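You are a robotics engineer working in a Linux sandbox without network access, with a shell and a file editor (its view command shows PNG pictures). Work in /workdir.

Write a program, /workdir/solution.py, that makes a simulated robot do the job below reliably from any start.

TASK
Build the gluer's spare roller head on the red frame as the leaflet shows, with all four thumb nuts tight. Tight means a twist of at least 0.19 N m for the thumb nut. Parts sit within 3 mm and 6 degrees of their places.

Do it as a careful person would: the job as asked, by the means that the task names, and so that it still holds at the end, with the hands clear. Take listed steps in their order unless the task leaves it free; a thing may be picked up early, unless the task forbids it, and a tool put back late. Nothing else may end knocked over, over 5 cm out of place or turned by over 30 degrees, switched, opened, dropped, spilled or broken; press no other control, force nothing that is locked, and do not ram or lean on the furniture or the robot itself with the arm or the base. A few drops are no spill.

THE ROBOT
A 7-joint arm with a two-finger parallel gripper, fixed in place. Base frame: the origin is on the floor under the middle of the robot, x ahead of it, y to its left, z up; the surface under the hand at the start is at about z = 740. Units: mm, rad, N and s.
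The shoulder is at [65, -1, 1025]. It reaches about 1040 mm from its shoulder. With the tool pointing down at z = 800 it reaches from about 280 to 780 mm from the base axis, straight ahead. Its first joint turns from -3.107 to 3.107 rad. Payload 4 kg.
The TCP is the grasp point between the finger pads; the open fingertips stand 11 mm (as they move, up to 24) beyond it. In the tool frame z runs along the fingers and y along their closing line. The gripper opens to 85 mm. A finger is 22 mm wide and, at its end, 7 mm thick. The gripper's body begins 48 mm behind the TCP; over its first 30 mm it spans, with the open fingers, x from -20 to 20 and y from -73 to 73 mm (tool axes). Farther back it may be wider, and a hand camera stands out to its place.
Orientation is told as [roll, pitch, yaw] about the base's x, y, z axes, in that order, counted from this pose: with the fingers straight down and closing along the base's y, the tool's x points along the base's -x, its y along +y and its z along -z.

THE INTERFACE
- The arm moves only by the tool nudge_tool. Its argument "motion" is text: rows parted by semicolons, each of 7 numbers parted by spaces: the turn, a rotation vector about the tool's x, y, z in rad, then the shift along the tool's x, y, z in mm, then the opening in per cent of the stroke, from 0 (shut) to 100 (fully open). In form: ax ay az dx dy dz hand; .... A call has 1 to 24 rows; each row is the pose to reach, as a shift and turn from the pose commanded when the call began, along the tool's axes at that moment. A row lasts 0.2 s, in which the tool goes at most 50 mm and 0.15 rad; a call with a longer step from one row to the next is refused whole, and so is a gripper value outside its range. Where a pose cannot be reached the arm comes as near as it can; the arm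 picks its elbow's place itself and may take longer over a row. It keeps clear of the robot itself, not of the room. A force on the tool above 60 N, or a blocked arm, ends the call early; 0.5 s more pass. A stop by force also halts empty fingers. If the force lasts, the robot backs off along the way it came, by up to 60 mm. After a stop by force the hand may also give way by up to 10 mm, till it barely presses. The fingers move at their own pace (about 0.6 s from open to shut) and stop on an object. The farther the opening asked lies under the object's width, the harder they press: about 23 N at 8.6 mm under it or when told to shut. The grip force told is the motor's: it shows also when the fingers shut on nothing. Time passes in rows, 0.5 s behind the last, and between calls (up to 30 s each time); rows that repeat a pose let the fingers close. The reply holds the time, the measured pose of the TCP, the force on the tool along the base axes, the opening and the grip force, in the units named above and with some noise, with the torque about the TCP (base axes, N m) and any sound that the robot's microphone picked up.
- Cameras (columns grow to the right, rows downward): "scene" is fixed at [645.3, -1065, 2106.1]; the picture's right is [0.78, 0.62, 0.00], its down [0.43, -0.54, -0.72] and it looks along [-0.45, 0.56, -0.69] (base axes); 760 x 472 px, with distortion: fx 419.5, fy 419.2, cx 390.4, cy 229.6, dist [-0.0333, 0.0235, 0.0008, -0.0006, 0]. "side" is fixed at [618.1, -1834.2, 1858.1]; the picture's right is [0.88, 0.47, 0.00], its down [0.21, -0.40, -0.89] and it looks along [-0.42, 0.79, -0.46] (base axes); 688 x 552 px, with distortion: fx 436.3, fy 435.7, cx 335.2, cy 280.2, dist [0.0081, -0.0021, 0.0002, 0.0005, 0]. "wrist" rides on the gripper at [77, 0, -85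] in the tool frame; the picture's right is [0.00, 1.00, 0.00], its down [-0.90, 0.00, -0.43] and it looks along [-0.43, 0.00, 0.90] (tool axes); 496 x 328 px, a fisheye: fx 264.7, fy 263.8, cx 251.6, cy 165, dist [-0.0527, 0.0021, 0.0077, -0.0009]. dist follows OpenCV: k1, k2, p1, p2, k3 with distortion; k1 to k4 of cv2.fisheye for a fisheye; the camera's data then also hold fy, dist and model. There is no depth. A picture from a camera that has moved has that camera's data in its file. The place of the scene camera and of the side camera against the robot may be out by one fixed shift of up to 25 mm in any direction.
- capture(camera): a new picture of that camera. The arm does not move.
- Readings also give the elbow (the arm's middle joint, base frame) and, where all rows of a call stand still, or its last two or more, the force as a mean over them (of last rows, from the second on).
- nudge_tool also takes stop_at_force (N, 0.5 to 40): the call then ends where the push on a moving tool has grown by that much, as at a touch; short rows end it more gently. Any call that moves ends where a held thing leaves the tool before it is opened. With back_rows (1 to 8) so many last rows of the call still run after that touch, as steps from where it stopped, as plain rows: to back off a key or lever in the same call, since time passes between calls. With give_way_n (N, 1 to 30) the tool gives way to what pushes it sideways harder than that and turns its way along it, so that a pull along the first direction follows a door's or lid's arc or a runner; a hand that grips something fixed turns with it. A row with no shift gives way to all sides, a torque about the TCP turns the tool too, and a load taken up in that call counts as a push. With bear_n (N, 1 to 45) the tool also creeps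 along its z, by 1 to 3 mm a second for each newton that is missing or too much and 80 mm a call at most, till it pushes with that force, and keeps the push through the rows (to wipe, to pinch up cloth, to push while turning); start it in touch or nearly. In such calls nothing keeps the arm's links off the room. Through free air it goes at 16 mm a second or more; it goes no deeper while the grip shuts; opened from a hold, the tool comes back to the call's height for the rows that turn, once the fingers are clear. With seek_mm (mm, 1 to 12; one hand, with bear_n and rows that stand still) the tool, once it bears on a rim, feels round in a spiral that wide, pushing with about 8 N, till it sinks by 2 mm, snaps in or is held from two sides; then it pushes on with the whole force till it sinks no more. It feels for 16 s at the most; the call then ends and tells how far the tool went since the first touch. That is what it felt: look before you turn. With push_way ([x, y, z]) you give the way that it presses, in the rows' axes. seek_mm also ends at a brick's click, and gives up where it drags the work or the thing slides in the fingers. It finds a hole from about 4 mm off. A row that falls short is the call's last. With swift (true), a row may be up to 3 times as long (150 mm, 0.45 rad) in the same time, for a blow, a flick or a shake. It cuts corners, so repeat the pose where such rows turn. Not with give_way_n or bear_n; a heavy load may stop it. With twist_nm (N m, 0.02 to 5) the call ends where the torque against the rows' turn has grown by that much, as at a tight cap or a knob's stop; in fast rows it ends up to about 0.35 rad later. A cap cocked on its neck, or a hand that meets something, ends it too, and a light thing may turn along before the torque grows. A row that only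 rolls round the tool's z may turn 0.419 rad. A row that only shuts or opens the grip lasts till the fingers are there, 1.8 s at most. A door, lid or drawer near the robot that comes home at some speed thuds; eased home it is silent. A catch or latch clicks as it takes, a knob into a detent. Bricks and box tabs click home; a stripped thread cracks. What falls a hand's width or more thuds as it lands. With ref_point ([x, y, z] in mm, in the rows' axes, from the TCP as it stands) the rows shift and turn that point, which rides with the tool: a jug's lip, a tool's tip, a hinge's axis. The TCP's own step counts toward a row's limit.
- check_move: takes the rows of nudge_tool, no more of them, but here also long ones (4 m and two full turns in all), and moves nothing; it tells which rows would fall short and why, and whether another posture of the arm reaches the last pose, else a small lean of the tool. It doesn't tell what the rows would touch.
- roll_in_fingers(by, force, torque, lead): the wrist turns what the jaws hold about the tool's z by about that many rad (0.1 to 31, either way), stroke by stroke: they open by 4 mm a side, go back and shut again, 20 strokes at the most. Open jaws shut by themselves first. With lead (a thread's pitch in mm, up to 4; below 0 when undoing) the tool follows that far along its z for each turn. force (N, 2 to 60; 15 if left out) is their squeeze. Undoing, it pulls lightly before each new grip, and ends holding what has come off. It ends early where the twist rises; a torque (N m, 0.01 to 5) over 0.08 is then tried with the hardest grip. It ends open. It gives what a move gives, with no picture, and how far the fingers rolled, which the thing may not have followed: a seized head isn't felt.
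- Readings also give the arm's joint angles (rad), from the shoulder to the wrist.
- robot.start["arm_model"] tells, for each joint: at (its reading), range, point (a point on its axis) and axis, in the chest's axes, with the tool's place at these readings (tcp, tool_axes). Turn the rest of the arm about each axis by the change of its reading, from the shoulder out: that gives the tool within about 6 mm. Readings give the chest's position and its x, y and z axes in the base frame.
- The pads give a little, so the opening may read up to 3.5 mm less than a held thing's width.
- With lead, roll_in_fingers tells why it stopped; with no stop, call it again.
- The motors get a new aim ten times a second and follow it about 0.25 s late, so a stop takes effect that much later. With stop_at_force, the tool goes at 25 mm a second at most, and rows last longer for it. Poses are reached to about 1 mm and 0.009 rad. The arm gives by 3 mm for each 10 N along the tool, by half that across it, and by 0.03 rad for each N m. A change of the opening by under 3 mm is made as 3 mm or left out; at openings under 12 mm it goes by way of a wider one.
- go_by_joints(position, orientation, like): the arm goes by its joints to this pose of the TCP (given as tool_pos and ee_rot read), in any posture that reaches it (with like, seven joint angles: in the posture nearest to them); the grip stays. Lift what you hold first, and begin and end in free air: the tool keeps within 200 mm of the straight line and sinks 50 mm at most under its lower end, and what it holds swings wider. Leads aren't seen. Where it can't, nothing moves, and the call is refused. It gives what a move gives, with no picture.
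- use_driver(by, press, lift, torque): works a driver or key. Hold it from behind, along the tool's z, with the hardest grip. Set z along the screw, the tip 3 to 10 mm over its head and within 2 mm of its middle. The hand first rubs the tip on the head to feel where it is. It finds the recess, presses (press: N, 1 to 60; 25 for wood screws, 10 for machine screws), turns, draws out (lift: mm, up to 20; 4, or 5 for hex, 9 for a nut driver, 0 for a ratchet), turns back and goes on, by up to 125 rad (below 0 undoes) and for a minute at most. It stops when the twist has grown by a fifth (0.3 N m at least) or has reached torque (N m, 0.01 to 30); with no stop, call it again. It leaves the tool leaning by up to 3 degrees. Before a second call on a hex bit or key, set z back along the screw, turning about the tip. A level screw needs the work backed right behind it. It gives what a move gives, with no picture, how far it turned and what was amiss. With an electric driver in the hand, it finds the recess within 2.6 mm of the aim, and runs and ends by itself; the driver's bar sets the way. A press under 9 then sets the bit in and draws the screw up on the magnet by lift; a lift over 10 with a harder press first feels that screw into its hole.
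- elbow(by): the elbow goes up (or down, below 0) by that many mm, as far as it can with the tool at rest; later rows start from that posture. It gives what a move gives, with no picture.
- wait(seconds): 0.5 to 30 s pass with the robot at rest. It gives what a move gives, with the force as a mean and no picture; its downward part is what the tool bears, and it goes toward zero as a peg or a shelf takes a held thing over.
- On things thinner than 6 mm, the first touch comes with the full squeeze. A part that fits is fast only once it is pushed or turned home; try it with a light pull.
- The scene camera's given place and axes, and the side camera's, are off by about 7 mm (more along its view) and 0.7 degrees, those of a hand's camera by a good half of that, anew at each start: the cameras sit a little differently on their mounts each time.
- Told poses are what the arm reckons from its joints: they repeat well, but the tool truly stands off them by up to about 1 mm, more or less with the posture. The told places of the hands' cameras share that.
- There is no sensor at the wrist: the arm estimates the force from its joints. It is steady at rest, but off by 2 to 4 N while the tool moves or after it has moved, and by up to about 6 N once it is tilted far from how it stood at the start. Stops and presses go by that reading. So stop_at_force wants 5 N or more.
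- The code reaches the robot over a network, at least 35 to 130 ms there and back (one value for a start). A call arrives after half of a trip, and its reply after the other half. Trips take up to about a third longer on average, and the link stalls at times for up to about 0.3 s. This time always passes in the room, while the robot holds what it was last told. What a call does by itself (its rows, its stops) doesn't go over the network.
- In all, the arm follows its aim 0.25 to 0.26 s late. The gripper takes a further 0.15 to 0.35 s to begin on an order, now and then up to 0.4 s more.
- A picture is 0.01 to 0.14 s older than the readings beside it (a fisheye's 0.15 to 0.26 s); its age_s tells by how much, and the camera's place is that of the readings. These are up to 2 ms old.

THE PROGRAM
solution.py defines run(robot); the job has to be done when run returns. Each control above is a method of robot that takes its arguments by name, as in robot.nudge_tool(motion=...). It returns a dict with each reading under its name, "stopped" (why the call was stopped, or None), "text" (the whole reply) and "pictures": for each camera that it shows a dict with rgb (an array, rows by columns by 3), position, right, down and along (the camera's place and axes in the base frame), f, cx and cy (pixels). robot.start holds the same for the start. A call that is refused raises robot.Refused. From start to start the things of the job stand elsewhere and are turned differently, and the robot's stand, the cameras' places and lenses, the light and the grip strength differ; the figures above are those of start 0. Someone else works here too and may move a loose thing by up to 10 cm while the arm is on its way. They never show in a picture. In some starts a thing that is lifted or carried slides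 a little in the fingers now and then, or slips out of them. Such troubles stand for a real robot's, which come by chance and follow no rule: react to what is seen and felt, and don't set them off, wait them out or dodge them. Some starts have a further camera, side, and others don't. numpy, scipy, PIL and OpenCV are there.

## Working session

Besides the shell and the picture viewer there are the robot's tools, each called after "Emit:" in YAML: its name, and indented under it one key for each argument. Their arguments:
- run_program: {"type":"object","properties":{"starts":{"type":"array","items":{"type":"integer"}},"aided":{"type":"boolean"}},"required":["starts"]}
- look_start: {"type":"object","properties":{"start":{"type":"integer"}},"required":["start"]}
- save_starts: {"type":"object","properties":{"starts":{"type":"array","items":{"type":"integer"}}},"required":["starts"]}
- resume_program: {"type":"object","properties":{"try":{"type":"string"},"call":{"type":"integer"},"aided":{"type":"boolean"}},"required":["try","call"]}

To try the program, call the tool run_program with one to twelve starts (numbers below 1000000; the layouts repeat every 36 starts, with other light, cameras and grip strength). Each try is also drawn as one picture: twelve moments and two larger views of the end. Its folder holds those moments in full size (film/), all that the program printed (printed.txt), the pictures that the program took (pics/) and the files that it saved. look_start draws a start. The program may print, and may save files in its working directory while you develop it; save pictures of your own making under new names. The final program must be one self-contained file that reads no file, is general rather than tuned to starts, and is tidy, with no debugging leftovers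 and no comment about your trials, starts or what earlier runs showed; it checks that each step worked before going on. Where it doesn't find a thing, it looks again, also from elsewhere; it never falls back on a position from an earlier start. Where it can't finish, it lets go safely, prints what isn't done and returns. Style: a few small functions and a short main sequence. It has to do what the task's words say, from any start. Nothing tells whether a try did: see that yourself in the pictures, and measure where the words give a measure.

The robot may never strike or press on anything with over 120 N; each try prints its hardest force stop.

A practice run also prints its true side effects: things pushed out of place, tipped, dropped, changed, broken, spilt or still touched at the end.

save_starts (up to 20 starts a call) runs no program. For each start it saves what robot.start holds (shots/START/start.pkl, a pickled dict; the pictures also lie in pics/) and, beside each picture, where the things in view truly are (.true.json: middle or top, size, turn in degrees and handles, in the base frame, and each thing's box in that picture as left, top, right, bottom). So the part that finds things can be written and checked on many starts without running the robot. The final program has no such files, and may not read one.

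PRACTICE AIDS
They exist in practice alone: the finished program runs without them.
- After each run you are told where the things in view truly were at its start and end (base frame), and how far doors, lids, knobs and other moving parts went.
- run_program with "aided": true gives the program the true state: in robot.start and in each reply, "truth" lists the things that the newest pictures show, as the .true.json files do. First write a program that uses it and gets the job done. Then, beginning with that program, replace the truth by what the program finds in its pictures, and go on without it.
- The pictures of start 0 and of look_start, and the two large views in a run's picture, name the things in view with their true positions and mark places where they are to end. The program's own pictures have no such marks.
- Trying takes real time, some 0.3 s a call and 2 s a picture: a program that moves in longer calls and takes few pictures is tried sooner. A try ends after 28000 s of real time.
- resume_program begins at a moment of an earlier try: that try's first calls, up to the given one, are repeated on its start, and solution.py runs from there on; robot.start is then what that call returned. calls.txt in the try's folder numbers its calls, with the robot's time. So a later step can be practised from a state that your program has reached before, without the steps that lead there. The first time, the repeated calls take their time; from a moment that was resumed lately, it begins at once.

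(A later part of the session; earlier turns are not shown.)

```bash
cd /workdir && wc -l src/*.py && cat src/7_work.py
```

```text
  306 src/1_model.py
  314 src/2_vision.py
  213 src/3_bench.py
  199 src/4_arm.py
  121 src/5_look.py
  180 src/6_plan.py
  435 src/7_work.py
 1768 total


# ---------------------------------------------------------------- handling the parts

STEADY = np.array([2, 0.8, 0.02, 1e-4, 1e-4, 1e-4])  # how sure a held part's pose is, in the tool's axes
SLID = np.array([5, 0.8, 5, 0.01, 0.3, 0.003])
PROBES = ((1, 0), (-1, 0), (0, 1), (0, -1), (2, 0), (-2, 0), (1, 1), (-1, 1), (-1, -1), (1, -1),
          (0, 2), (0, -2), (3, 0), (-3, 0))
TWIST = 0.3  # N m, with a margin over the 0.19 that counts as tight


class Grip:
    """A part in the fingers, from taking it to letting it go."""

    def __init__(self, arm, bench, part, hold):
        self.arm, self.bench, self.part, self.pinch = arm, bench, part, hold.grasp.pinch
        self.name, self.held = part.kind.name, inv(hold.grasp.tool)  # the part's pose in the tool's axes
        self.in_sight = True

    def holds(self):
        width = self.pinch.width
        if self.pinch.sense < 0:  # spread fingers bend, so their opening tells nothing
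            return self.arm.opening > width and self.in_sight
        return self.arm.opening == 0 and width - min(4, width / 2) < self.arm.width < width + 3.5

    def check(self):
        if not self.holds():
            self.bench.parts.remove(self.part)
            raise Trouble(f'the {self.name} is not in the fingers')

    def take(self, hold):
        arm = self.arm
        arm.travel(hold.tool @ pose(-Z * APPROACH), Relief(self.bench, 25), hold.opening)
        short = arm.feel(hold.tool, 3)
        if short < 4:
            arm.glide(hold.tool @ pose(-Z * (short + 0.5) * (short > 1.5)))
            miss = inv(arm.tool) @ hold.tool
            self.held = pose(miss[:3, 3] * (1, 0, 1), turn_of(miss) * Y) @ self.held
            arm.grip(0 if self.pinch.sense > 0 else self.pinch.width + 6)
        if DEBUG: DEBUG('grip', short, arm.width, arm.reply['gripper_force'])
        if not self.holds():
            self.bench.failed.append(hold.tool)
            self.let_go(hold)
            raise Trouble(f'the fingers got no grip on the {self.name}')
        stuck = arm.feel(pose(Z * 30) @ arm.aim, 6, 18) > 15
        self.check()
        if stuck:
            self.let_go(hold)
            raise Trouble(f'the {self.name} is stuck')

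    def let_go(self, hold):
        self.part.pose = self.arm.tool @ self.held if self.holds() else self.part.pose
        self.arm.grip(hold.opening)
        self.arm.feel(self.arm.aim @ pose(-Z * APPROACH), 8, 15)

    def carry(self, tool):
        try:
            self.arm.travel(tool, Relief(self.bench, 25, self.part), load=apply(self.held, self.part.kind.shape.edges))
        finally:
            self.part.pose = self.arm.tool @ self.held
            self.check()

    def look(self):
        """Takes a picture and finds in it how the part sits in the fingers."""
        view, kind = self.arm.photograph(), self.part.kind
        pads = view.tool @ pose(Z * (fingertip(self.pinch.width) - 5))
        poses = [pads @ pose(turn=Y * swing) @ inv(pads) @ view.tool @ self.held for swing in np.arange(-8, 9) * 0.08]
        shifts = lattice(np.arange(-14, 15), (0,), np.arange(-3, 13)) * 1.5 @ view.tool[:3, :3].T
        steady = judge(kind, fit(kind.shape, view.tool @ self.held, [view], STEADY, axes=view.tool), [view])
        slid = best_of(kind, [fit(kind.shape, T, [view], SLID, axes=view.tool)
                              for T in [steady.pose, *search(kind, [view], poses, shifts)]], [view])
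        apart = norm(apply(slid.pose, kind.shape.edges) - apply(steady.pose, kind.shape.edges), axis=1).max()
        best = slid if slid.worth > steady.worth + (0.06 if apart > 3 else 0.15) * steady.length else steady
        self.part.pose, self.in_sight = best.pose, min(best.edges, best.fill) > 0.25
        if DEBUG: DEBUG('hand', self.part, view, self.held, steady, slid)
        self.check()
        self.held = inv(view.tool) @ self.part.pose
        return view

    def headroom(self, T, allowed):
        """How far above a pose the part has to stay, for the gripper to clear the things around it."""
        tool = T @ inv(self.held)
        rise = -Relief(self.bench, -1, self.part).gap(apply(tool, sweep(self.pinch.width, self.pinch.width)))
        if DEBUG: DEBUG('headroom', rise) if rise > 0 else None
        if strain(tool) == np.inf or rise > allowed:
            raise Trouble(f'the {self.name} has shifted too far in the fingers')
        return max(rise, 0)

    def put_down(self, hold):
        self.carry(pose(Z * 25) @ hold.tool)
        self.look()
        self.arm.feel(pose(Z * self.headroom(hold.pose, 5)) @ hold.pose @ inv(self.held), 2, 6)
        self.let_go(hold)

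    def put_back(self, hold):
        """Sets the part down where it was taken or, failing that, where it is."""
        try:
            self.carry(pose(Z * 40) @ hold.tool)
        finally:
            if self.holds():
                self.arm.feel(pose(Z * (hold.tool - self.arm.aim)[2, 3]) @ self.arm.aim, 2, 6)
                self.let_go(hold)

    def insert(self, hold, seat):
        """Brings the part over its guides, aims it by sight and lowers it."""
        arm, bench, kind = self.arm, self.bench, self.part.kind
        place = inv(bench.frame) @ hold.pose
        rise = apply(place, kind.shape.middle)[2] - kind.shape.middle[2] - seat[2]
        high, low = STUD_TOP + 6 - kind.shape.bottom(place), max(kind.entry + 4 - seat[2] - rise, 3)

        def tool(height):
            return bench.frame @ pose(Z * height) @ place @ inv(self.held)
        self.carry(tool(high))
        try:
            for height in (high, low, low):
                for _ in range(3):
                    arm.feel(tool(height), 10, 10)
                    if not bench.follow_frame([self.look()]):
                        raise Trouble('the frame is not where it was')
                    lowest = self.headroom(bench.frame @ place, max(kind.slide - rise, 2))
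                    if height > low or norm((arm.tool - tool(height))[:3, 3]) < 2:
                        break
                arm.glide(tool(height))
                if height == low:
                    arm.settle(tool(low))
                    if self.lower(tool(lowest)):
                        return
            raise Trouble(f'the {self.name} does not go into its place')
        except Trouble:
            if self.holds() and arm.feel(pose(Z * (tool(high) - arm.aim)[2, 3]) @ arm.aim, 5, 15) > 8:
                self.let_go(hold)
            raise

    def lower(self, goal):
        """Lowers the part, slowly where its guides take it and at the end, and feels for the way where it catches."""
        arm = self.arm
        for _ in range(3):
            inside = (arm.tool - goal)[2, 3] - 10
            for level, speed in [(inside, 1), (4, 4)] * int(inside > 6) + [(0, 1)]:
                if arm.feel(pose(Z * level) @ goal, speed, 6) > 2:
                    break
            if DEBUG: DEBUG('lowered', (arm.tool - goal)[2, 3], self.part.pose[2, 3] - (goal @ self.held)[2, 3])
            self.check()
            if (arm.tool - goal)[2, 3] < (9 if self.part.kind is TROUGH else 3):  # the trough is eased in afterwards
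                return True
            aim = self.way_in(goal)
            if aim is None:
                arm.glide(pose(Z * (arm.tool - goal)[2, 3]) @ goal)
                return (arm.tool - goal)[2, 3] < 5
            goal = aim
        return False

    def way_in(self, goal):
        """Tries a little to each side of where the part has caught: the goal shifted to where it sinks, or None."""
        arm, across = self.arm, goal[:3, 1] * (1, 1, 0)
        for sideways, inward in PROBES:
            aim, caught = pose(sideways * np.cross(across, Z) + inward * across) @ goal, (arm.tool - goal)[2, 3]
            arm.follow([pose(Z * 3.5) @ arm.aim, pose(Z * (caught + 3.5)) @ aim, pose(Z * (caught + 1.5)) @ aim])
            arm.feel(pose(Z * (caught - 4.5)) @ aim, 0.7, 9)
            if DEBUG: DEBUG('probe', sideways, inward, caught, (arm.tool - goal)[2, 3], arm.reply['wrist_force'])
            self.check()
            if (arm.tool - goal)[2, 3] < caught - 2.5:
                return aim
        return None


def roll(arm, by, **options):
    """Rolls the nut in the fingers until something ends that; tells how far, and what ended it."""
    turned = 0
    while turned < abs(by):
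        reply = arm.call('roll_in_fingers', by=31 * np.sign(by), lead=np.sign(by), force=15, **options)
        turned += max(abs(reply['fingers rolled']), 5)
        if DEBUG: DEBUG('roll', reply['text'].split('fingers rolled')[-1], arm.tool[2, 3], reply['joint angles'][6])
        if reply['stopped']:
            break
    return turned, reply['stopped'] or ''


def tighten(arm, bench, seat):
    """Screws down the nut that sits on a stud between the fingers; one that binds early or never is undone again."""
    arm.grip(NUT.pinches[0].width + 10)
    yaw = np.arctan2(arm.tool[1, 1], arm.tool[0, 1]) - np.pi / 2
    arm.glide(pose(apply(bench.frame, seat + Z * (THREAD + 6 + fingertip(24))), Z * yaw) @ DOWN)
    turned, end = roll(arm, 70, torque=TWIST)
    if turned > 28 and 'torque asked for' in end:
        return True
    roll(arm, -55)
    return False


def seat_error(bench, part, seat):
    """How far a part stands from a seat and how far it is turned from it."""
    kind, T = part.kind, bench.frame @ pose(seat)
    turns = (turn_of(inv(T @ alias) @ part.pose) * (np.arange(3) != kind.round_about) for alias in aliases(kind))
    return part.middle - apply(T, kind.shape.middle), min(map(norm, turns))


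def is_seated(bench, part, seat):
    shift, turn = seat_error(bench, part, seat)
    if DEBUG: DEBUG('check', bench, part, shift, turn)
    return norm(shift[:2]) < 2.4 and -4 < shift[2] < 1.6 and turn < (0.04 if part.kind.large else 0.09)


def find_at_seat(bench, part, seat, views):
    """Finds the pose of a part that should be at a seat; tells whether the views show it."""
    kind, others, T = part.kind, bench.things(part), bench.frame @ pose(seat)
    raised = [T @ pose(Z * 4, tilt) for tilt in (0 * X, 0.1 * X, -0.1 * X, 0.05 * Y, -0.05 * Y)]
    fits = [fit(kind.shape, guess, views, FREE, others, (6, 4, 3, 2, 1.5, 1.5)) for guess in (T, part.pose, *raised)]
    best = level_if_likely(kind, best_of(kind, fits, views, others), views, others)
    part.pose = best.pose
    if DEBUG: DEBUG('found', part, best, views)
    return best.edges > 0.3


def is_near(bench, part, seat):
    shift, turn = seat_error(bench, part, seat)
    return norm(shift) < 20 and turn < 0.3


def ease_in(arm, bench, part, seat, excess):
    """Slides the trough off the lugs it has caught on: toward its low side, where the other lugs stop it."""
    home, grasp = bench.frame @ pose(seat), grasps(TROUGH)[0]
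    now = min((inv(home) @ part.pose @ alias for alias in aliases(TROUGH)), key=lambda T: norm(turn_of(T)))
    walls, slope = apply(now, Z * 20) - Z * 19, now[:2, 2]
    start = home @ pose(walls, Z * turn_of(now)[2])
    goal = home @ pose((*(20 * slope + excess * (slope / (0.03, 0.07)).clip(-1, 1)), walls[2]))
    tool = min((alias @ grasp.tool for alias in aliases(TROUGH)), key=lambda tool: strain(goal @ tool))
    if DEBUG: DEBUG('ease', walls, slope * 100, np.degrees(turn_of(now)[2]), (inv(home) @ goal)[:3, 3])
    arm.travel(pose(Z * 45) @ start @ tool, Relief(bench, 25), 10)
    if arm.feel(start @ tool, 5) < 3:
        arm.grip(grasp.pinch.width + 6)
        arm.glide(goal @ tool, 4)
        if DEBUG: DEBUG('eased', (inv(goal) @ arm.tool @ inv(tool))[:3, 3], arm.reply['wrist_force'], arm.width)
        arm.grip(10)
    arm.feel(pose(Z * 45) @ arm.aim, 8, 15)


def confirm(arm, bench, part, seat):
    """Tells whether a part that was left at a seat sits in it, or could be eased into it."""
    for excess in (1.8, 2.1, 2.4, 2.7, 3, 3, None):
        views = look_at(arm, bench, apply(bench.frame, seat + part.kind.shape.middle), 200, 0.4, 2, part)
        if not (bench.follow_frame(views) and find_at_seat(bench, part, seat, views)):
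            return False
        if is_seated(bench, part, seat):
            return True
        if part.kind is not TROUGH or not excess or not is_near(bench, part, seat):
            return False
        ease_in(arm, bench, part, seat, excess)


def inspect(arm, bench, part):
    """Finds a loose part's pose from close by."""
    views, before = [], Part(part.kind, part.pose)
    for least in (0.5, 0.38):
        views += look_at(arm, bench, part.middle, 230 if part.kind.large else 175, 0.5, 3, part, views)
        merit = bench.pinpoint(part, views) if views else 0
        if DEBUG: DEBUG('inspect', part, merit, views)
        if merit > least:
            return
        if merit < 0.2:
            break
    bench.parts.remove(part)
    bench.mistaken.append(before)
    part.pose = before.pose
    raise Trouble(f'the {part.kind.name} is not where it was')


def square_up(bench, part, seat):
    """A part that has caught in its guides is taken as it went in: square to the frame."""
    shift, turn = seat_error(bench, part, seat)
    if norm(shift[:2]) < 4 and turn < 0.15:
        part.pose = bench.frame @ pose(seat + Z * shift[2])


def deliver(arm, bench, part, start, end, seat):
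    """Carries a part to a seat or, without one, to another place on the bench; tells whether it is seated."""
    grip = Grip(arm, bench, part, start)
    try:
        grip.take(start)
        if not seat:
            return grip.put_down(end)
        grip.insert(end, seat)
    except Trouble:
        if grip.holds():
            grip.put_back(start)
        raise
    if part.kind is NUT:
        part.pose = arm.tool @ grip.held
        tight, end.opening = tighten(arm, bench, seat), NUT.pinches[0].width + 10
        grip.let_go(end)
        return tight
    grip.let_go(end)
    return confirm(arm, bench, part, seat)


def move(arm, bench, part, seat=None):
    """One go at a loose part: builds it in, or puts it down where it is easier to take or out of the way."""
    inspect(arm, bench, part)
    if not (seat and part.kind is not NUT and is_near(bench, part, seat) and confirm(arm, bench, part, seat)):
        if seat:
            square_up(bench, part, seat)
        way = plan(bench, part, seat)
        if not way:
            return False
        start, end, final = way
        if DEBUG: DEBUG('plan', part, start, end, final)
        if not deliver(arm, bench, part, start, end, final and seat):
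            return True
    part.pose, part.seat = bench.frame @ pose(seat), seat
    if DEBUG: DEBUG('built', bench)
    return True


def gap_between(one, other):
    a, b = (apply(part.pose, part.kind.shape.edges[::5]) for part in (one, other))
    return norm(a[:, None] - b, axis=2).min()


def make_room(arm, bench, part):
    """Moves one of a part's neighbours out of the way; tells whether it could."""
    gaps = {other: gap_between(part, other) for other in bench.parts if other.seat is None and other is not part}
    return any(move(arm, bench, other) for other in sorted(gaps, key=gaps.get) if gaps[other] < 45)


def build_in(arm, bench, kind, seat):
    """Keeps at one seat until a part sits in it."""
    part, trouble, setbacks, unsure = Part(FRAME, bench.frame), f'no {kind.name} is to be seen', 0, False
    for _ in range(20):
        ours = [one for one in bench.parts if one.kind is kind and one.seat is None]
        ours.sort(key=lambda one: norm(one.middle - apply(bench.frame, seat)))
        try:
            if unsure or not ours:
                setbacks, unsure = setbacks + (not unsure), False
                look_again(arm, bench, kind, part.middle)
            elif not any(move(arm, bench, part := one, seat) for one in ours):
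                trouble = f'there is no way to take hold of the {kind.name}'
                setbacks += not make_room(arm, bench, ours[0])
        except Trouble as error:
            if DEBUG: DEBUG('TROUBLE', str(error))
            trouble, unsure = error, True
        if part.seat == seat:
            return
        if setbacks > 3:
            break
    raise Trouble(trouble)


# ---------------------------------------------------------------- the frame

REACH = 688  # from the shoulder, for a tool that points straight down


def farthest(frame, seats):
    return norm((apply(frame, seats) - SHOULDER)[:, :2], axis=1).max()


def slide_frame(arm, bench, goal, height, yaw, width):
    """Pinches one of the frame's towers at this height, slides the frame to a pose and finds it anew."""
    grips = [pose(place, Z * (yaw + half)) @ DOWN for place in towers(height + fingertip(width)) for half in (0, np.pi)]
    grip = min(grips, key=lambda grip: strain(pose(Z * 45) @ bench.frame @ grip) + strain(goal @ grip))
    arm.travel(pose(Z * 45) @ bench.frame @ grip, Relief(bench, 25), width + 12)
    if arm.feel(bench.frame @ grip, 4) < 3:
        arm.grip(0)
        if abs(arm.width - width) < 3:
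            arm.glide(goal @ grip, 4, stop_at_force=40)
            if DEBUG: DEBUG('slid', arm.reply['wrist_force'], arm.reply['stopped'], arm.width)
            bench.shift_frame(standing(arm.tool @ inv(grip)))
        arm.grip(width + 12)
    arm.feel(pose(Z * 45) @ arm.tool, 8, 15)
    if not bench.follow_frame(look_at_frame(arm, bench)):
        raise Trouble('the frame is not where it should be')
    if DEBUG: DEBUG('frame now', (bench.frame - goal)[:3, 3], np.degrees(turn_of(inv(goal) @ bench.frame)[2]), farthest(bench.frame, NUT.seats))


def nearer(bench, seats):
    """A pose for the frame that has the seats within reach, and free mat on the way there."""
    taken = (bench.ground > TABLE) + 3.0 * bench.footprint(bench.loose(), 6) + 0.3 * (bench.area == 0)

    def effort(goal):
        corners = np.vstack([apply(T, lattice((-117, 117), (-82, 82), (0,))) for T in (bench.frame, goal)])
        swept = filled(taken, [hull((corners[:, :2] - bench.corner) / CELL - 0.5)])
        return norm((goal - bench.frame)[:3, 3]) + (swept * taken).sum()
    goals = [pose(shift) @ bench.frame for shift in lattice(*[np.arange(-150, 151, 6)] * 2, (0,))]
    return min((goal for goal in goals if 10 < REACH - farthest(goal, seats) < 22), key=effort)


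def bring_within_reach(arm, bench, seats):
    """Slides the frame nearer if the seats are too far off."""
    for _ in range(3):
        if farthest(bench.frame, seats) < REACH:
            return
        bench.home = bench.frame if bench.home is None else bench.home
        bench.bare |= bench.footprint(bench.things()[:1], 6) > 0
        slide_frame(arm, bench, nearer(bench, seats), 122, 0, 70)


def put_frame_back(arm, bench):
    for _ in range(4):
        away = np.eye(4) if bench.home is None else inv(bench.home) @ bench.frame
        if norm(away[:3, 3]) < 30 and norm(turn_of(away)) < 0.3:
            return
        slide_frame(arm, bench, bench.home, 144.5, np.pi / 2, 18)
    raise Trouble('the frame is not back in its place')


def look_over(arm, bench):
    """A last look at the parts that are still in plain sight."""
    views = look_at_frame(arm, bench)
    bench.follow_frame(views)
    for part in [part for part in bench.parts if part.kind in (COMB, PLATE, BAR, NUT)]:
        others = bench.things(part)
        seen = judge(part.kind, fit(part.kind.shape, part.pose, views, FIXED, others), views, others)
        if DEBUG: DEBUG('last', part.kind.name, seen.edges, seen.length, (seen.pose - part.pose)[:3, 3])
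        if seen.length > 200 and seen.edges < 0.2:
            raise Trouble(f'the {part.kind.name} is no longer in its place')


# ---------------------------------------------------------------- the job

def run(robot):
    arm, steps = Arm(robot), [(kind, seat) for kind in LEAFLET for seat in kind.seats]
    try:
        bench = survey(arm)
        if DEBUG: DEBUG('state', bench)
        while steps:
            kind, seat = steps[0]
            if kind in (TROUGH, SHORT):
                bring_within_reach(arm, bench, kind.seats if kind is TROUGH else NUT.seats)
            build_in(arm, bench, kind, seat)
            del steps[0]
        put_frame_back(arm, bench)
        look_over(arm, bench)
        print('The roller head is built and its four nuts are tight.')
    except Trouble as trouble:
        print(f'Stopped: {trouble}. Not built in:', ', '.join(kind.name for kind, _ in steps) or 'nothing')
```

```bash
cd /workdir && cat src/1_model.py src/4_arm.py
```

```text
"""Builds the gluer's spare roller head on the red frame, in the order of the leaflet.

Models of the parts are fitted to the hand camera's pictures. Lengths are in mm, angles in rad,
and a pose is a 4 x 4 matrix in the base frame.
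"""
from dataclasses import dataclass
from functools import lru_cache
from itertools import product

import cv2
import numpy as np
from numpy.linalg import inv, norm
from scipy.ndimage import maximum_filter
from scipy.spatial.transform import Rotation

X, Y, Z = np.eye(3)
TABLE, BOARD = 740.0, 749.0
STUD_TOP = 166.0  # above the frame's foot
THREAD = 6.5      # how far above its seat a nut's thread takes
SHOULDER = np.array([60.0, 0.0, 1025.0])


class Trouble(Exception):
    """A step did not work out."""


# ---------------------------------------------------------------- geometry

def pose(place=(0, 0, 0), turn=(0, 0, 0)):
    result = np.eye(4)
    result[:3, :3] = cv2.Rodrigues(np.array(turn, float))[0]
    result[:3, 3] = place
    return result


def put_at(T, place):
    return pose(place - T[:3, 3]) @ T


def apply(T, points):
    return np.asarray(points, float) @ T[:3, :3].T + T[:3, 3]


def turn_of(T):
    return Rotation.from_matrix(T[:3, :3]).as_rotvec()


def levelled(T, middle):
    """The pose, turned about a point of its own so that its steepest axis stands plumb."""
    axis, pivot = T[:3, abs(T[2, :3]).argmax()], pose(apply(T, middle))
    return pivot @ pose(turn=np.cross(axis * np.sign(axis[2]), Z)) @ inv(pivot) @ T


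def angle(a, b):
    return np.arctan2(norm(np.cross(a, b)), np.dot(a, b))


def wrap(a):
    return (a + np.pi) % (2 * np.pi) - np.pi


def around(count):
    return np.arange(count) * 2 * np.pi / count


def spaced(low, high, step):
    """The middles of equal pieces, about a step long, from low to high."""
    count = max(1, round((high - low) / step))
    return low + (np.arange(count) + 0.5) * (high - low) / count


def lattice(*axes):
    return np.stack(np.meshgrid(*axes, indexing='ij'), -1).reshape(-1, len(axes)).astype(float)


def mirrored(box, *axes):
    boxes = [tuple(box)]
    for axis in axes:
        boxes += [tuple(-v if i // 2 == axis else v for i, v in enumerate(b)) for b in boxes]
    return boxes


def on_rod(rod, height, heading, scale=1.0):
    axis, u, v, radius = rod[:4]
    rows = np.broadcast_arrays(height, u + scale * radius * np.cos(heading), v + scale * radius * np.sin(heading))
    return np.array([rows[(i - axis) % 3].ravel() for i in range(3)]).T


class Shape:
    """Boxes (x0, x1, y0, y1, z0, z1), and rods and holes (axis, u, v, radius, from, to)."""

    def __init__(self, boxes=(), rods=(), holes=(), step=1.5, grain=1.4):
        corners = np.array(boxes, float).reshape(-1, 3, 2)
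        self.low, self.high, self.rods, self.step = corners.min(2), corners.max(2), rods, step
        edges = [*self.box_edges(), *self.rims([*rods, *holes])]
        self.edges, self.tangents = (np.vstack(part) for part in zip(*edges))
        self.skin = np.vstack(list(self.faces(grain)))
        self.pieces = [lattice(*box) for box in corners]
        self.pieces += [on_rod(rod, np.array(rod[4:])[:, None], around(16)) for rod in rods]
        self.middle = (self.skin.min(0) + self.skin.max(0)) / 2
        self.size = np.ptp(self.skin, axis=0)

    def box_edges(self):
        for (low, high), axis in product(zip(self.low, self.high), range(3)):
            points = lattice(*[spaced(low[i], high[i], self.step) if i == axis else (low[i], high[i])
                               for i in range(3)])
            along, u, v = np.roll(np.eye(3), -axis, 0)
            filled = sum(self.contains(points + 0.1 * (i * u + j * v)) for i, j in product((1, -1), repeat=2))
            points = points[filled % 2 == 1]
            yield points, np.tile(along, (len(points), 1))

    def rims(self, rods):
        for rod in rods:
            heading = around(max(12, round(2 * np.pi * rod[3] / self.step)))
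            for height in rod[4:]:
                yield on_rod(rod, height, heading), on_rod((rod[0], 0, 0, 1), 0, heading + np.pi / 2)

    def faces(self, grain):
        def span(low, high):
            return np.linspace(low, high, int((high - low) / grain) + 2)
        for (low, high), axis in product(zip(self.low, self.high), range(3)):
            yield lattice(*[(low[i], high[i]) if i == axis else span(low[i], high[i]) for i in range(3)])
        for rod in self.rods:
            heading = around(int(2 * np.pi * rod[3] / grain) + 4)
            yield on_rod(rod, span(*rod[4:])[:, None], heading)
            for height in rod[4:]:
                yield on_rod(rod, height, heading, span(0, rod[3])[:, None] / rod[3])

    def bottom(self, T):
        return apply(T, self.edges)[:, 2].min()

    def contains(self, points, margin=0.0):
        inside = ((points[:, None] > self.low - margin) & (points[:, None] < self.high + margin)).all(2).any(1)
        for axis, u, v, radius, low, high in self.rods:
            h, a, b = np.roll(points, -axis, 1).T
            inside |= (np.hypot(a - u, b - v) < radius + margin) & (h > low - margin) & (h < high + margin)
        return inside

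    def hides(self, eye, points, shrink=0.15):
        """For each point: does the shape lie between it and the eye?"""
        starts = np.float32(points.T)
        rays = np.float32(eye)[:, None] - starts + np.float32(1e-4)
        a, b = ((np.float32(side.T)[:, :, None] - starts[:, None]) / rays[:, None]
                for side in (self.low + shrink, self.high - shrink))
        hidden = (np.minimum(a, b).max(0, initial=0) < np.maximum(a, b).min(0, initial=1)).any(0)
        for axis, u, v, radius, low, high in self.rods:
            order = [axis, (axis + 1) % 3, (axis + 2) % 3]
            (h, p, q), (dh, dp, dq) = starts[order] - [[0], [u], [v]], rays[order]
            square = dp * dp + dq * dq
            nearest = -(p * dp + q * dq) / square
            half = np.sqrt(np.maximum(nearest ** 2 - (p * p + q * q - (radius - shrink) ** 2) / square, 0))
            a, b = (low + shrink - h) / dh, (high - shrink - h) / dh
            hidden |= (np.maximum(np.maximum(nearest - half, 0), np.minimum(a, b))
                       < np.minimum(np.minimum(nearest + half, 1), np.maximum(a, b)))
        return hidden

    def outline(self, eye, most):
        """Points and tangents of the edges that an eye sees, and the length that each stands for."""
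        points, tangents = [self.edges], [self.tangents]
        for rod in self.rods:
            u, v = eye[(rod[0] + 1) % 3] - rod[1], eye[(rod[0] + 2) % 3] - rod[2]
            grazing = np.arctan2(v, u) + np.array([[1], [-1]]) * np.arccos(min(1, rod[3] / np.hypot(u, v)))
            points.append(on_rod(rod, spaced(*rod[4:], self.step), grazing))
            tangents.append(0 * points[-1] + (X, Y, Z)[rod[0]])
        points, tangents = np.vstack(points), np.vstack(tangents)
        share = min(1, most / len(points))
        chosen = np.flatnonzero(np.arange(len(points)) * 0.618034 % 1 < share)
        chosen = chosen[~self.hides(eye, points[chosen])]
        return points[chosen], tangents[chosen], self.step / share


# ---------------------------------------------------------------- the gripper and the parts

def fingertip(width):
    """How far the fingertips stand beyond the TCP."""
    return np.sqrt(57.5 ** 2 - (width / 2 - 5.5) ** 2) - 33


@lru_cache
def gripper(width):
    tip, half = fingertip(width), width / 2
    finger = [(-11, 11, half, half + 7.2, tip - 38, tip), (-13.5, 13.5, half + 5, half + 15, tip - 38, tip - 5.5),
              (-20, 20, max(half - 5, 9), half + 25, -66, tip - 38),
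              (-14, 14, half + 9, 63 + width / 7, -100, tip - 48)]
    body = [(-12.5, 12.5, -45, 45, -100, -48), (66, 95, -13, 13, -125, -84), (30, 95, -20, 20, -125, -103),
            (0, 82, -48, 48, -168, -145)]
    return Shape([box for link in finger for box in mirrored(link, 1)] + body,
                 [(2, 0, 0, 39, -146, -98), (2, 0, 0, 47, -230, -146)], step=50, grain=3)


@lru_cache
def fingers(width):
    """What of the gripper can stand in the camera's way."""
    tip, half = fingertip(width), width / 2
    return Shape(mirrored((-12, 12, half - 0.5, half + 8.5, tip - 38, tip + 1), 1)
                 + mirrored((-10, 10, half, half + 16, tip - 38, tip - 5), 1)
                 + mirrored((-21, 21, half - 1, half + 38, -100, tip - 37), 1)
                 + [(-21, 21, -45, 45, -100, -47)], step=50, grain=5)


def bearing_block(height, notch):
    return Shape([(-10.4, 10.4, -14.5, 14.5, 0, notch)] + mirrored((6.6, 10.4, 14.5, 20.5, 0, height), 0, 1)
                 + mirrored((-10.4, 10.4, 6.4, 14.5, notch, height - 2), 1)
                 + mirrored((-10.4, 10.4, 7.9, 14.5, height - 2, height), 1))


def roller(radius):
    ends = [(6, 55, 100), (6, -100, -55), (8.5, 71, 74), (8.5, -74, -71)]
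    return Shape(rods=[(0, 0, 0, *rod) for rod in [(radius, -55, 55), *ends]], step=2)


def uprights(radius, low, high, xs, ys):
    return [(2, x, y, radius, low, high) for x, y in product(xs, ys)]


# Hue (degrees), saturation and brightness ranges, in pictures balanced on the boards' wood.
COLOURS = dict(
    red=(-12, 12, 0.42, 1, 0.15, 9), mat=(68, 150, 0.11, 0.33, 0.15, 9), wood=(28, 41, 0.33, 0.61, 0.4, 9),
    brass=(32, 70, 0.63, 1, 0.2, 9), glare=(0, 90, 0, 1, 4, 9), green=(100, 140, 0.36, 1, 0.15, 9),
    teal=(145, 185, 0.3, 1, 0.15, 9), blue=(185, 235, 0.25, 1, 0.3, 9), black=(-60, 65, 0, 0.3, 0, 0.46),
    grey=(-60, 68, 0, 0.3, 0.36, 9), pale=(-60, 300, 0, 0.09, 0.2, 9), olive=(36, 50, 0.25, 0.63, 0.2, 0.72))


@dataclass(eq=False)
class Pinch:
    """A way to hold a part."""
    axis: int            # the part's axis along which the fingers close
    width: float
    middle: tuple        # the point between the pads
    depths: tuple        # how far the fingertips may reach past it, the best first
    cost: float = 0.0
    sense: int = 1       # -1: the fingers spread inside the part


@dataclass(eq=False)
class Kind:
    name: str
    shape: Shape
    colours: tuple
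    seats: tuple = ()          # where such parts belong, in the frame's axes
    entry: float = 0.0         # the height in the frame at which its guides take it
    pinches: tuple = ()
    slide: float = 0.0         # how far it may be left to slide down its guides
    round_about: int = None    # the axis about which any turn leaves it the same
    same_turned: tuple = (2,)  # the axes about which half a turn leaves it the same

    @property
    def large(self):
        return self.shape.size.max() > 60


def towers(z, ys=(0,)):
    return tuple((x, y, z) for x, y in product((85.2, -85.2), ys))


def block_pinches(height, depths):
    return Pinch(0, 20.8, (0, 0, height), depths), Pinch(1, 41, (0, 0, height), (7, 3, -2), 0.5)


FRAME = Kind('frame', Shape(
    [(-115, 115, -80, 80, 0, 12.5)]
    + mirrored((79.3, 91, 15.1, 35, 12.5, 139.5), 0, 1) + mirrored((79.3, 91, 17.6, 35, 139.5, 142.5), 0, 1)
    + mirrored((79.3, 91, -15.1, 15.1, 12.5, 40), 0)
    + mirrored((-50, 50, 41.6, 72, 65, 71), 1) + mirrored((39.5, 49.5, 52, 70, 12.5, 65), 0, 1)
    + mirrored((67, 70, -14.5, 14.5, 12.5, 20.4), 0) + mirrored((37, 53, 30.1, 33.1, 12.5, 20.4), 0, 1),
    uprights(3, 142.5, 166, (85.2, -85.2), (26, -26))
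    + uprights(2.5, 71, 80.4, (32, -32), (-63.2,)) + uprights(2.5, 71, 80.4, (20, -20), (63.2,)),
    step=2), ('red',), same_turned=())
TROUGH = Kind('glue trough', Shape(
    [(-65.6, 65.6, -28.6, 28.6, 0.8, 2.3)] + mirrored((-65.6, 65.6, 26.6, 28.6, 2.3, 27), 1)
    + mirrored((63.6, 65.6, -26.6, 26.6, 2.3, 27), 0),
    step=2), ('grey', 'pale'), ((0, 0, 13.7),), 21,
    (Pinch(1, 24, (0, 0, 15), (3,), sense=-1), Pinch(1, 58, (0, 0, 22), (8, 4)),
     *(Pinch(1, 2, (0, y, 20), (10, 5), 0.3) for y in (28, -28)),
     *(Pinch(0, 2, (x, 0, 15), (8, 3), 0.6) for x in (65, -65))))
SHORT = Kind('short bearing block', bearing_block(22, 7), ('brass', 'glare'), towers(40), 142.5,
             block_pinches(14, (5, 2, -1)), slide=28)
RIBBED = Kind('ribbed glue roller', roller(23.4), ('olive',), ((0, 0, 53),), 71,
              (Pinch(1, 46.8, (0, 0, 0), (7,)),), slide=20, round_about=0)
COMB = Kind('stripper comb', Shape(
    [(-55, 55, -5, 25, 0, 3), (-55, 55, 21, 25, 3, 15)]
    + [(x - 3.75, x + 3.75, -25, -5, 0, 3) for x in range(-45, 46, 15)],
    holes=uprights(3.4, 0, 3, (20, -20), (12,)), step=2), ('teal',), ((0, 51.2, 71),), 80.4,
    tuple(Pinch(1, 4, (x, 23, 10), (5, 2, -1), abs(x) / 60) for x in (0, 36, -36)), slide=3, same_turned=())
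PLATE = Kind('feed plate', Shape(
    [(-55, 55, -25, 25, 0, 2.8)] + mirrored((51.3, 55, -21.7, 21.7, 2.8, 14.2), 0),
    holes=uprights(3.5, 0, 2.8, (32, -32), (-12,)), step=2), ('brass', 'glare'), ((0, -51.2, 71),), 80.4,
    (*(Pinch(0, 4, (x, y, 10), (5, 2, -1), abs(y) / 30) for x in (53, -53) for y in (0, -7)),
     *(Pinch(1, 44, (x, 0, 9), (4, 1), 0.8) for x in (51, -51))), slide=3, same_turned=())
TALL = Kind('tall bearing block', bearing_block(48, 32), ('grey', 'pale'), towers(62), 142.5,
            block_pinches(30, (7, 2, -4)))
CHROME = Kind('chrome roller', roller(18), ('grey', 'pale'), ((0, 0, 100),), 119,
              (Pinch(1, 36, (0, 0, 0), (8,)),), slide=2, round_about=0)
KEEPER = Kind('keeper block', Shape(
    [(-10.4, 10.4, -14.5, 14.5, 0, 14)] + mirrored((6.6, 10.4, 14.5, 20.5, 0, 14), 0, 1),
    [(2, 0, 0, 3.4, 14, 20)]), ('black', 'pale'), towers(110), 142.5, block_pinches(8, (5, 2, -1)))
BUFFER = Kind('green buffer', Shape(rods=[(2, 0, 0, 10, 0, 18)], holes=[(2, 0, 0, 3.8, 0, 18)]), ('green',),
              towers(124), 130, (Pinch(0, 20, (0, 0, 9), (5, 2, -2)),), round_about=2, same_turned=(0,))
BAR = Kind('bridge bar', Shape([(-9, 9, -37, 37, 0, 10)], holes=uprights(3.7, 0, 10, (0,), (26, -26))), ('blue',),
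           towers(142.5), 166, (Pinch(0, 18, (0, 0, 5), (4, 1)), Pinch(1, 74, (0, 0, 5), (3, 0), 1)),
           same_turned=(0, 1, 2))
NUT = Kind('thumb nut', Shape(rods=[(2, 0, 0, 12.1, 5, 15), (2, 0, 0, 6, 0, 5)], holes=[(2, 0, 0, 2.6, 0, 15)]),
           ('brass', 'glare'), towers(152.5, (26, -26)), 166, (Pinch(0, 24.2, (0, 0, 10), (5, 2, -1)),),
           round_about=2, same_turned=())
REST = Shape([(-5, 5, -13, 13, 0, 28)])
LEAFLET = (TROUGH, SHORT, RIBBED, COMB, PLATE, TALL, CHROME, KEEPER, BUFFER, BAR, NUT)


# ---------------------------------------------------------------- the arm

UPPER_ARM, FOREARM, HAND = 420.8, 314.4, 309.5
LONGEST, SHORTEST = 729, 255  # from the shoulder to the wrist
DOWN = pose(turn=Y * np.pi)
OPEN = 85
SCATTER = np.diag([0.3] * 3 + [0.0025] * 3) ** 2  # of the poses at which the arm rests, about its aim


def posture(tools):
    """For tool poses, with the elbow up: the wrist's distance from the shoulder, its bend and its roll."""
    across, along = tools[..., :3, 1], tools[..., :3, 2]
    wrist = tools[..., :3, 3] - HAND * along - SHOULDER
    length, level = norm(wrist, axis=-1), norm(wrist[..., :2], axis=-1)
    corner = np.arccos(((length ** 2 + FOREARM ** 2 - UPPER_ARM ** 2) / (2 * length * FOREARM)).clip(-1, 1))
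    pitch = (np.arctan2(wrist[..., 2], level) - corner)[..., None]
    outward = wrist * (1, 1, 0) / level[..., None]
    hinge = np.cross(np.cos(pitch) * outward + np.sin(pitch) * Z, along)
    bend = (hinge * np.cross(Z, outward)).sum(-1)
    return length, bend, np.arctan2((np.cross(hinge, across) * along).sum(-1), -(hinge * across).sum(-1))


def strain(tools):
    """How awkward tool poses are for the arm: infinite where it cannot take them."""
    length, bend, roll = posture(tools)
    lean = np.arccos((-tools[..., 2, 2]).clip(-1, 1))
    possible = (length < LONGEST) & (length > SHORTEST) & (bend > 0.06) & (abs(roll) < 2.92) & (lean < 1.25)
    cost = lean ** 2 + 0.03 * abs(roll) + (length - 705).clip(0) / 100 + (0.3 - bend).clip(0)
    return np.where(possible, cost, np.inf)


def bearings(tool):
    """A tool pose as the wrist's azimuth and radius, the TCP's height, two leans and a twist."""
    wrist = tool[:3, 3] - HAND * tool[:3, 2] - SHOULDER
    azimuth = np.arctan2(wrist[1], wrist[0])
    tool = pose(turn=-Z * azimuth) @ tool
    axis = np.cross(-Z, tool[:3, 2])
    lean = axis / (norm(axis) + 1e-12) * angle(-Z, tool[:3, 2])
    level, roll = pose(turn=-lean) @ tool, posture(pose(turn=Z * azimuth) @ tool)[2]
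    twist = roll + wrap(np.arctan2(level[1, 0], level[0, 0]) - roll)
    return np.array([azimuth, norm(wrist[:2]), tool[2, 3], *lean[:2], twist])


def orientation(azimuth, lean, twist):
    return pose(turn=Z * azimuth) @ pose(turn=(*lean, 0)) @ pose(turn=Z * (twist + np.pi)) @ DOWN


def tool_at(azimuth, radius, height, *turns):
    """The tool pose for such bearings, drawn in as far as the arm's reach requires."""
    tool = orientation(azimuth, turns[:2], turns[2])
    rise = height - HAND * tool[2, 2] - SHOULDER[2]
    radius = min(radius, np.sqrt((LONGEST + 1) ** 2 - rise ** 2))
    return put_at(tool, SHOULDER + (radius * np.cos(azimuth), radius * np.sin(azimuth), rise) + HAND * tool[:3, 2])


def between(a, b, share):
    step = inv(a) @ b
    return a @ pose(step[:3, 3] * share, turn_of(step) * share)


def paced(way, speed):
    """Poses one row apart along way(0..1), starting and ending gently."""
    steps = [inv(way(t)) @ way(t + 0.1) for t in np.arange(10) / 10]
    rows = 10 * max(max(norm(step[:3, 3]) / speed, norm(turn_of(step)) / 0.13) for step in steps)
    ramp = np.minimum(np.arange(1, np.ceil(rows) + 4), 3)
    pace = np.minimum(ramp, ramp[::-1]) if rows > 1 else np.ones(1)
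    return [way(t) for t in np.cumsum(pace) / pace.sum()]


class Arm:
    """The robot: `tool` is the measured pose, `aim` the commanded one, from which the rows of a move count."""

    def __init__(self, robot):
        self.robot, self.opening = robot, OPEN
        self.mount, self.gains = np.eye(4), None
        self.read(robot.start)

    def read(self, reply):
        self.reply, self.width = reply, min(max(reply['gripper_width'], 0), OPEN)
        self.tool = pose(reply['tool_pos'], Rotation.from_euler('xyz', reply['ee_rot']).as_rotvec()) @ DOWN
        self.aim, self.doubt = self.tool, SCATTER
        return reply

    def reckon(self, aim, doubt, step):
        """Carries the aim through a move and refines it by the reading, as a Kalman filter does."""
        miss, back = inv(aim @ step) @ self.tool, inv(step)
        miss, carry = np.r_[miss[:3, 3], turn_of(miss)], np.kron(np.eye(2), back[:3, :3])
        carry[:3, 3:] = np.cross(back[:3, 3], back[:3, :3].T).T
        doubt = carry @ doubt @ carry.T + SCATTER / 100
        weight = inv(doubt + SCATTER)
        if DEBUG: DEBUG('reckon', miss, miss @ weight @ miss, norm((aim @ step - aim)[:2, 3]), np.diag(doubt) ** 0.5)
        if miss @ weight @ miss < 22:
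            gain = doubt @ weight * (norm((aim @ step - aim)[:2, 3]) > 5)
            self.aim, self.doubt = aim @ step @ pose(*np.split(gain @ miss, 2)), doubt - gain @ doubt

    def call(self, control, **arguments):
        try:
            return self.read(getattr(self.robot, control)(**arguments))
        except self.robot.Refused as refusal:
            raise Trouble(f'the robot refused a move ({refusal})') from None

    def follow(self, tools, **options):
        """Runs through the poses; tells whether it did so without being stopped."""
        for first in range(0, len(tools), 24):
            aim, doubt = self.aim, self.doubt
            steps = inv(aim) @ np.array(tools[first:first + 24])
            rows = (np.r_[turn_of(step), step[:3, 3], self.opening / OPEN * 100] for step in steps)
            motion = '; '.join(' '.join(f'{value:.4f}' for value in row) for row in rows)
            if self.call('nudge_tool', motion=motion, **options)['stopped']:
                return False
            self.reckon(aim, doubt, steps[-1])
        return True

    def glide(self, goal, speed=20, **options):
        """Goes straight to a pose, at `speed` mm a row."""
        start = self.aim
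        return self.follow(paced(lambda share: between(start, goal, share), speed), **options)

    def feel(self, goal, speed, force=7):
        """Goes straight to a pose unless something stops it; tells how far it fell short."""
        left = np.inf
        while not self.glide(goal, speed, stop_at_force=force):
            before, left = left, norm((self.tool - goal)[:3, 3])
            if left < 1.5 or left > before - 2:
                break
            self.glide(between(self.aim, goal, -3 / left))
        return norm((self.tool - goal)[:3, 3])

    def settle(self, goal):
        """Goes to a pose as exactly as it can. The arm leaves out tiny steps, so each try comes in from above."""
        self.glide(goal)
        for _ in range(4):
            if norm((self.tool - goal)[:2, 3]) > 0.35:
                self.follow([pose(Z * 3) @ goal, goal])
        if DEBUG: DEBUG('settled', (self.tool - goal)[:3, 3], np.degrees(turn_of(inv(goal) @ self.tool)), np.diag(self.doubt)[0] ** 0.5)

    def grip(self, opening):
        self.opening = min(opening, OPEN)
        self.follow([self.aim] * 4)

    def raise_elbow(self):
        """Far turns of the wrist leave the elbow aside, while `posture` counts on its being up."""
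        aside = pose(turn=Z * bearings(self.tool)[0])[:3, 1]
        for _ in range(2):
            if abs((self.reply['elbow'] - SHOULDER) @ aside) > 80:
                self.call('elbow', by=400)
                if DEBUG: DEBUG('elbow', (self.reply['elbow'] - SHOULDER) @ aside, self.reply['stopped'])

    def travel(self, goal, relief, opening=OPEN, load=None):
        """Goes up, across and down to a pose, clear of the relief; `load` is what it carries."""
        body = gripper(round(self.width)).skin[::5]
        body = np.vstack([body, gripper(round(opening)).skin[::5] if load is None else load])
        for _ in range(3 if load is None else 1):
            self.raise_elbow()
            a, b = bearings(self.aim), bearings(goal)
            b[0] = a[0] + wrap(b[0] - a[0])
            up, over = a.copy(), b.copy()
            for _ in range(2):
                level = 20 + max(at[2] - relief.gap(apply(tool_at(*at), body)) for at in np.linspace(up, over, 30))
                up[2], over[2] = max(up[2], level), max(over[2], level)
            rise, cross, sink = (paced(lambda share: tool_at(*(p + share * (q - p))), 40)
                                 for p, q in ((a, up), (up, over), (over, b)))
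            if up[2] == a[2] or self.follow(rise):
                self.opening = opening if load is None else self.opening
                if self.follow(cross + sink) and norm((self.tool - goal)[:3, 3]) < 15:
                    return self.glide(goal)
            if DEBUG: DEBUG('travel', self.reply['text'])
        raise Trouble('the arm did not get where it should')

    def photograph(self):
        self.follow([self.aim])
        picture = self.robot.capture(camera='wrist')['pictures']['wrist']
        if self.gains is None:
            self.gains = white_balance(picture)
        return View(picture, self.width, self.gains, self.mount)


class Relief:
    """The height of the bench and the things on it, each grown sideways by a margin."""

    def __init__(self, bench, margin, but=None):
        self.corner = bench.corner
        heights = cv2.resize(np.float32(bench.ground), (EXTENT, EXTENT), interpolation=cv2.INTER_NEAREST)
        for shape, T in bench.things(but):
            skin = apply(T, shape.skin)
            np.maximum.at(heights, self.cells(skin), np.float32(skin[:, 2]))
        if margin < 0:
            self.heights = cv2.erode(cv2.dilate(heights, disc(1)), disc(1 - margin))
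        else:
            self.heights = cv2.dilate(heights, disc(margin) if margin < 6 else np.ones((2 * margin,) * 2, np.uint8))

    def cells(self, points):
        return tuple((points[:, 1::-1] - self.corner[::-1]).astype(int).clip(0, EXTENT - 1).T)

    def gap(self, points):
        """How far the points stay above it."""
        return (points[:, 2] - self.heights[self.cells(points)]).min()
```

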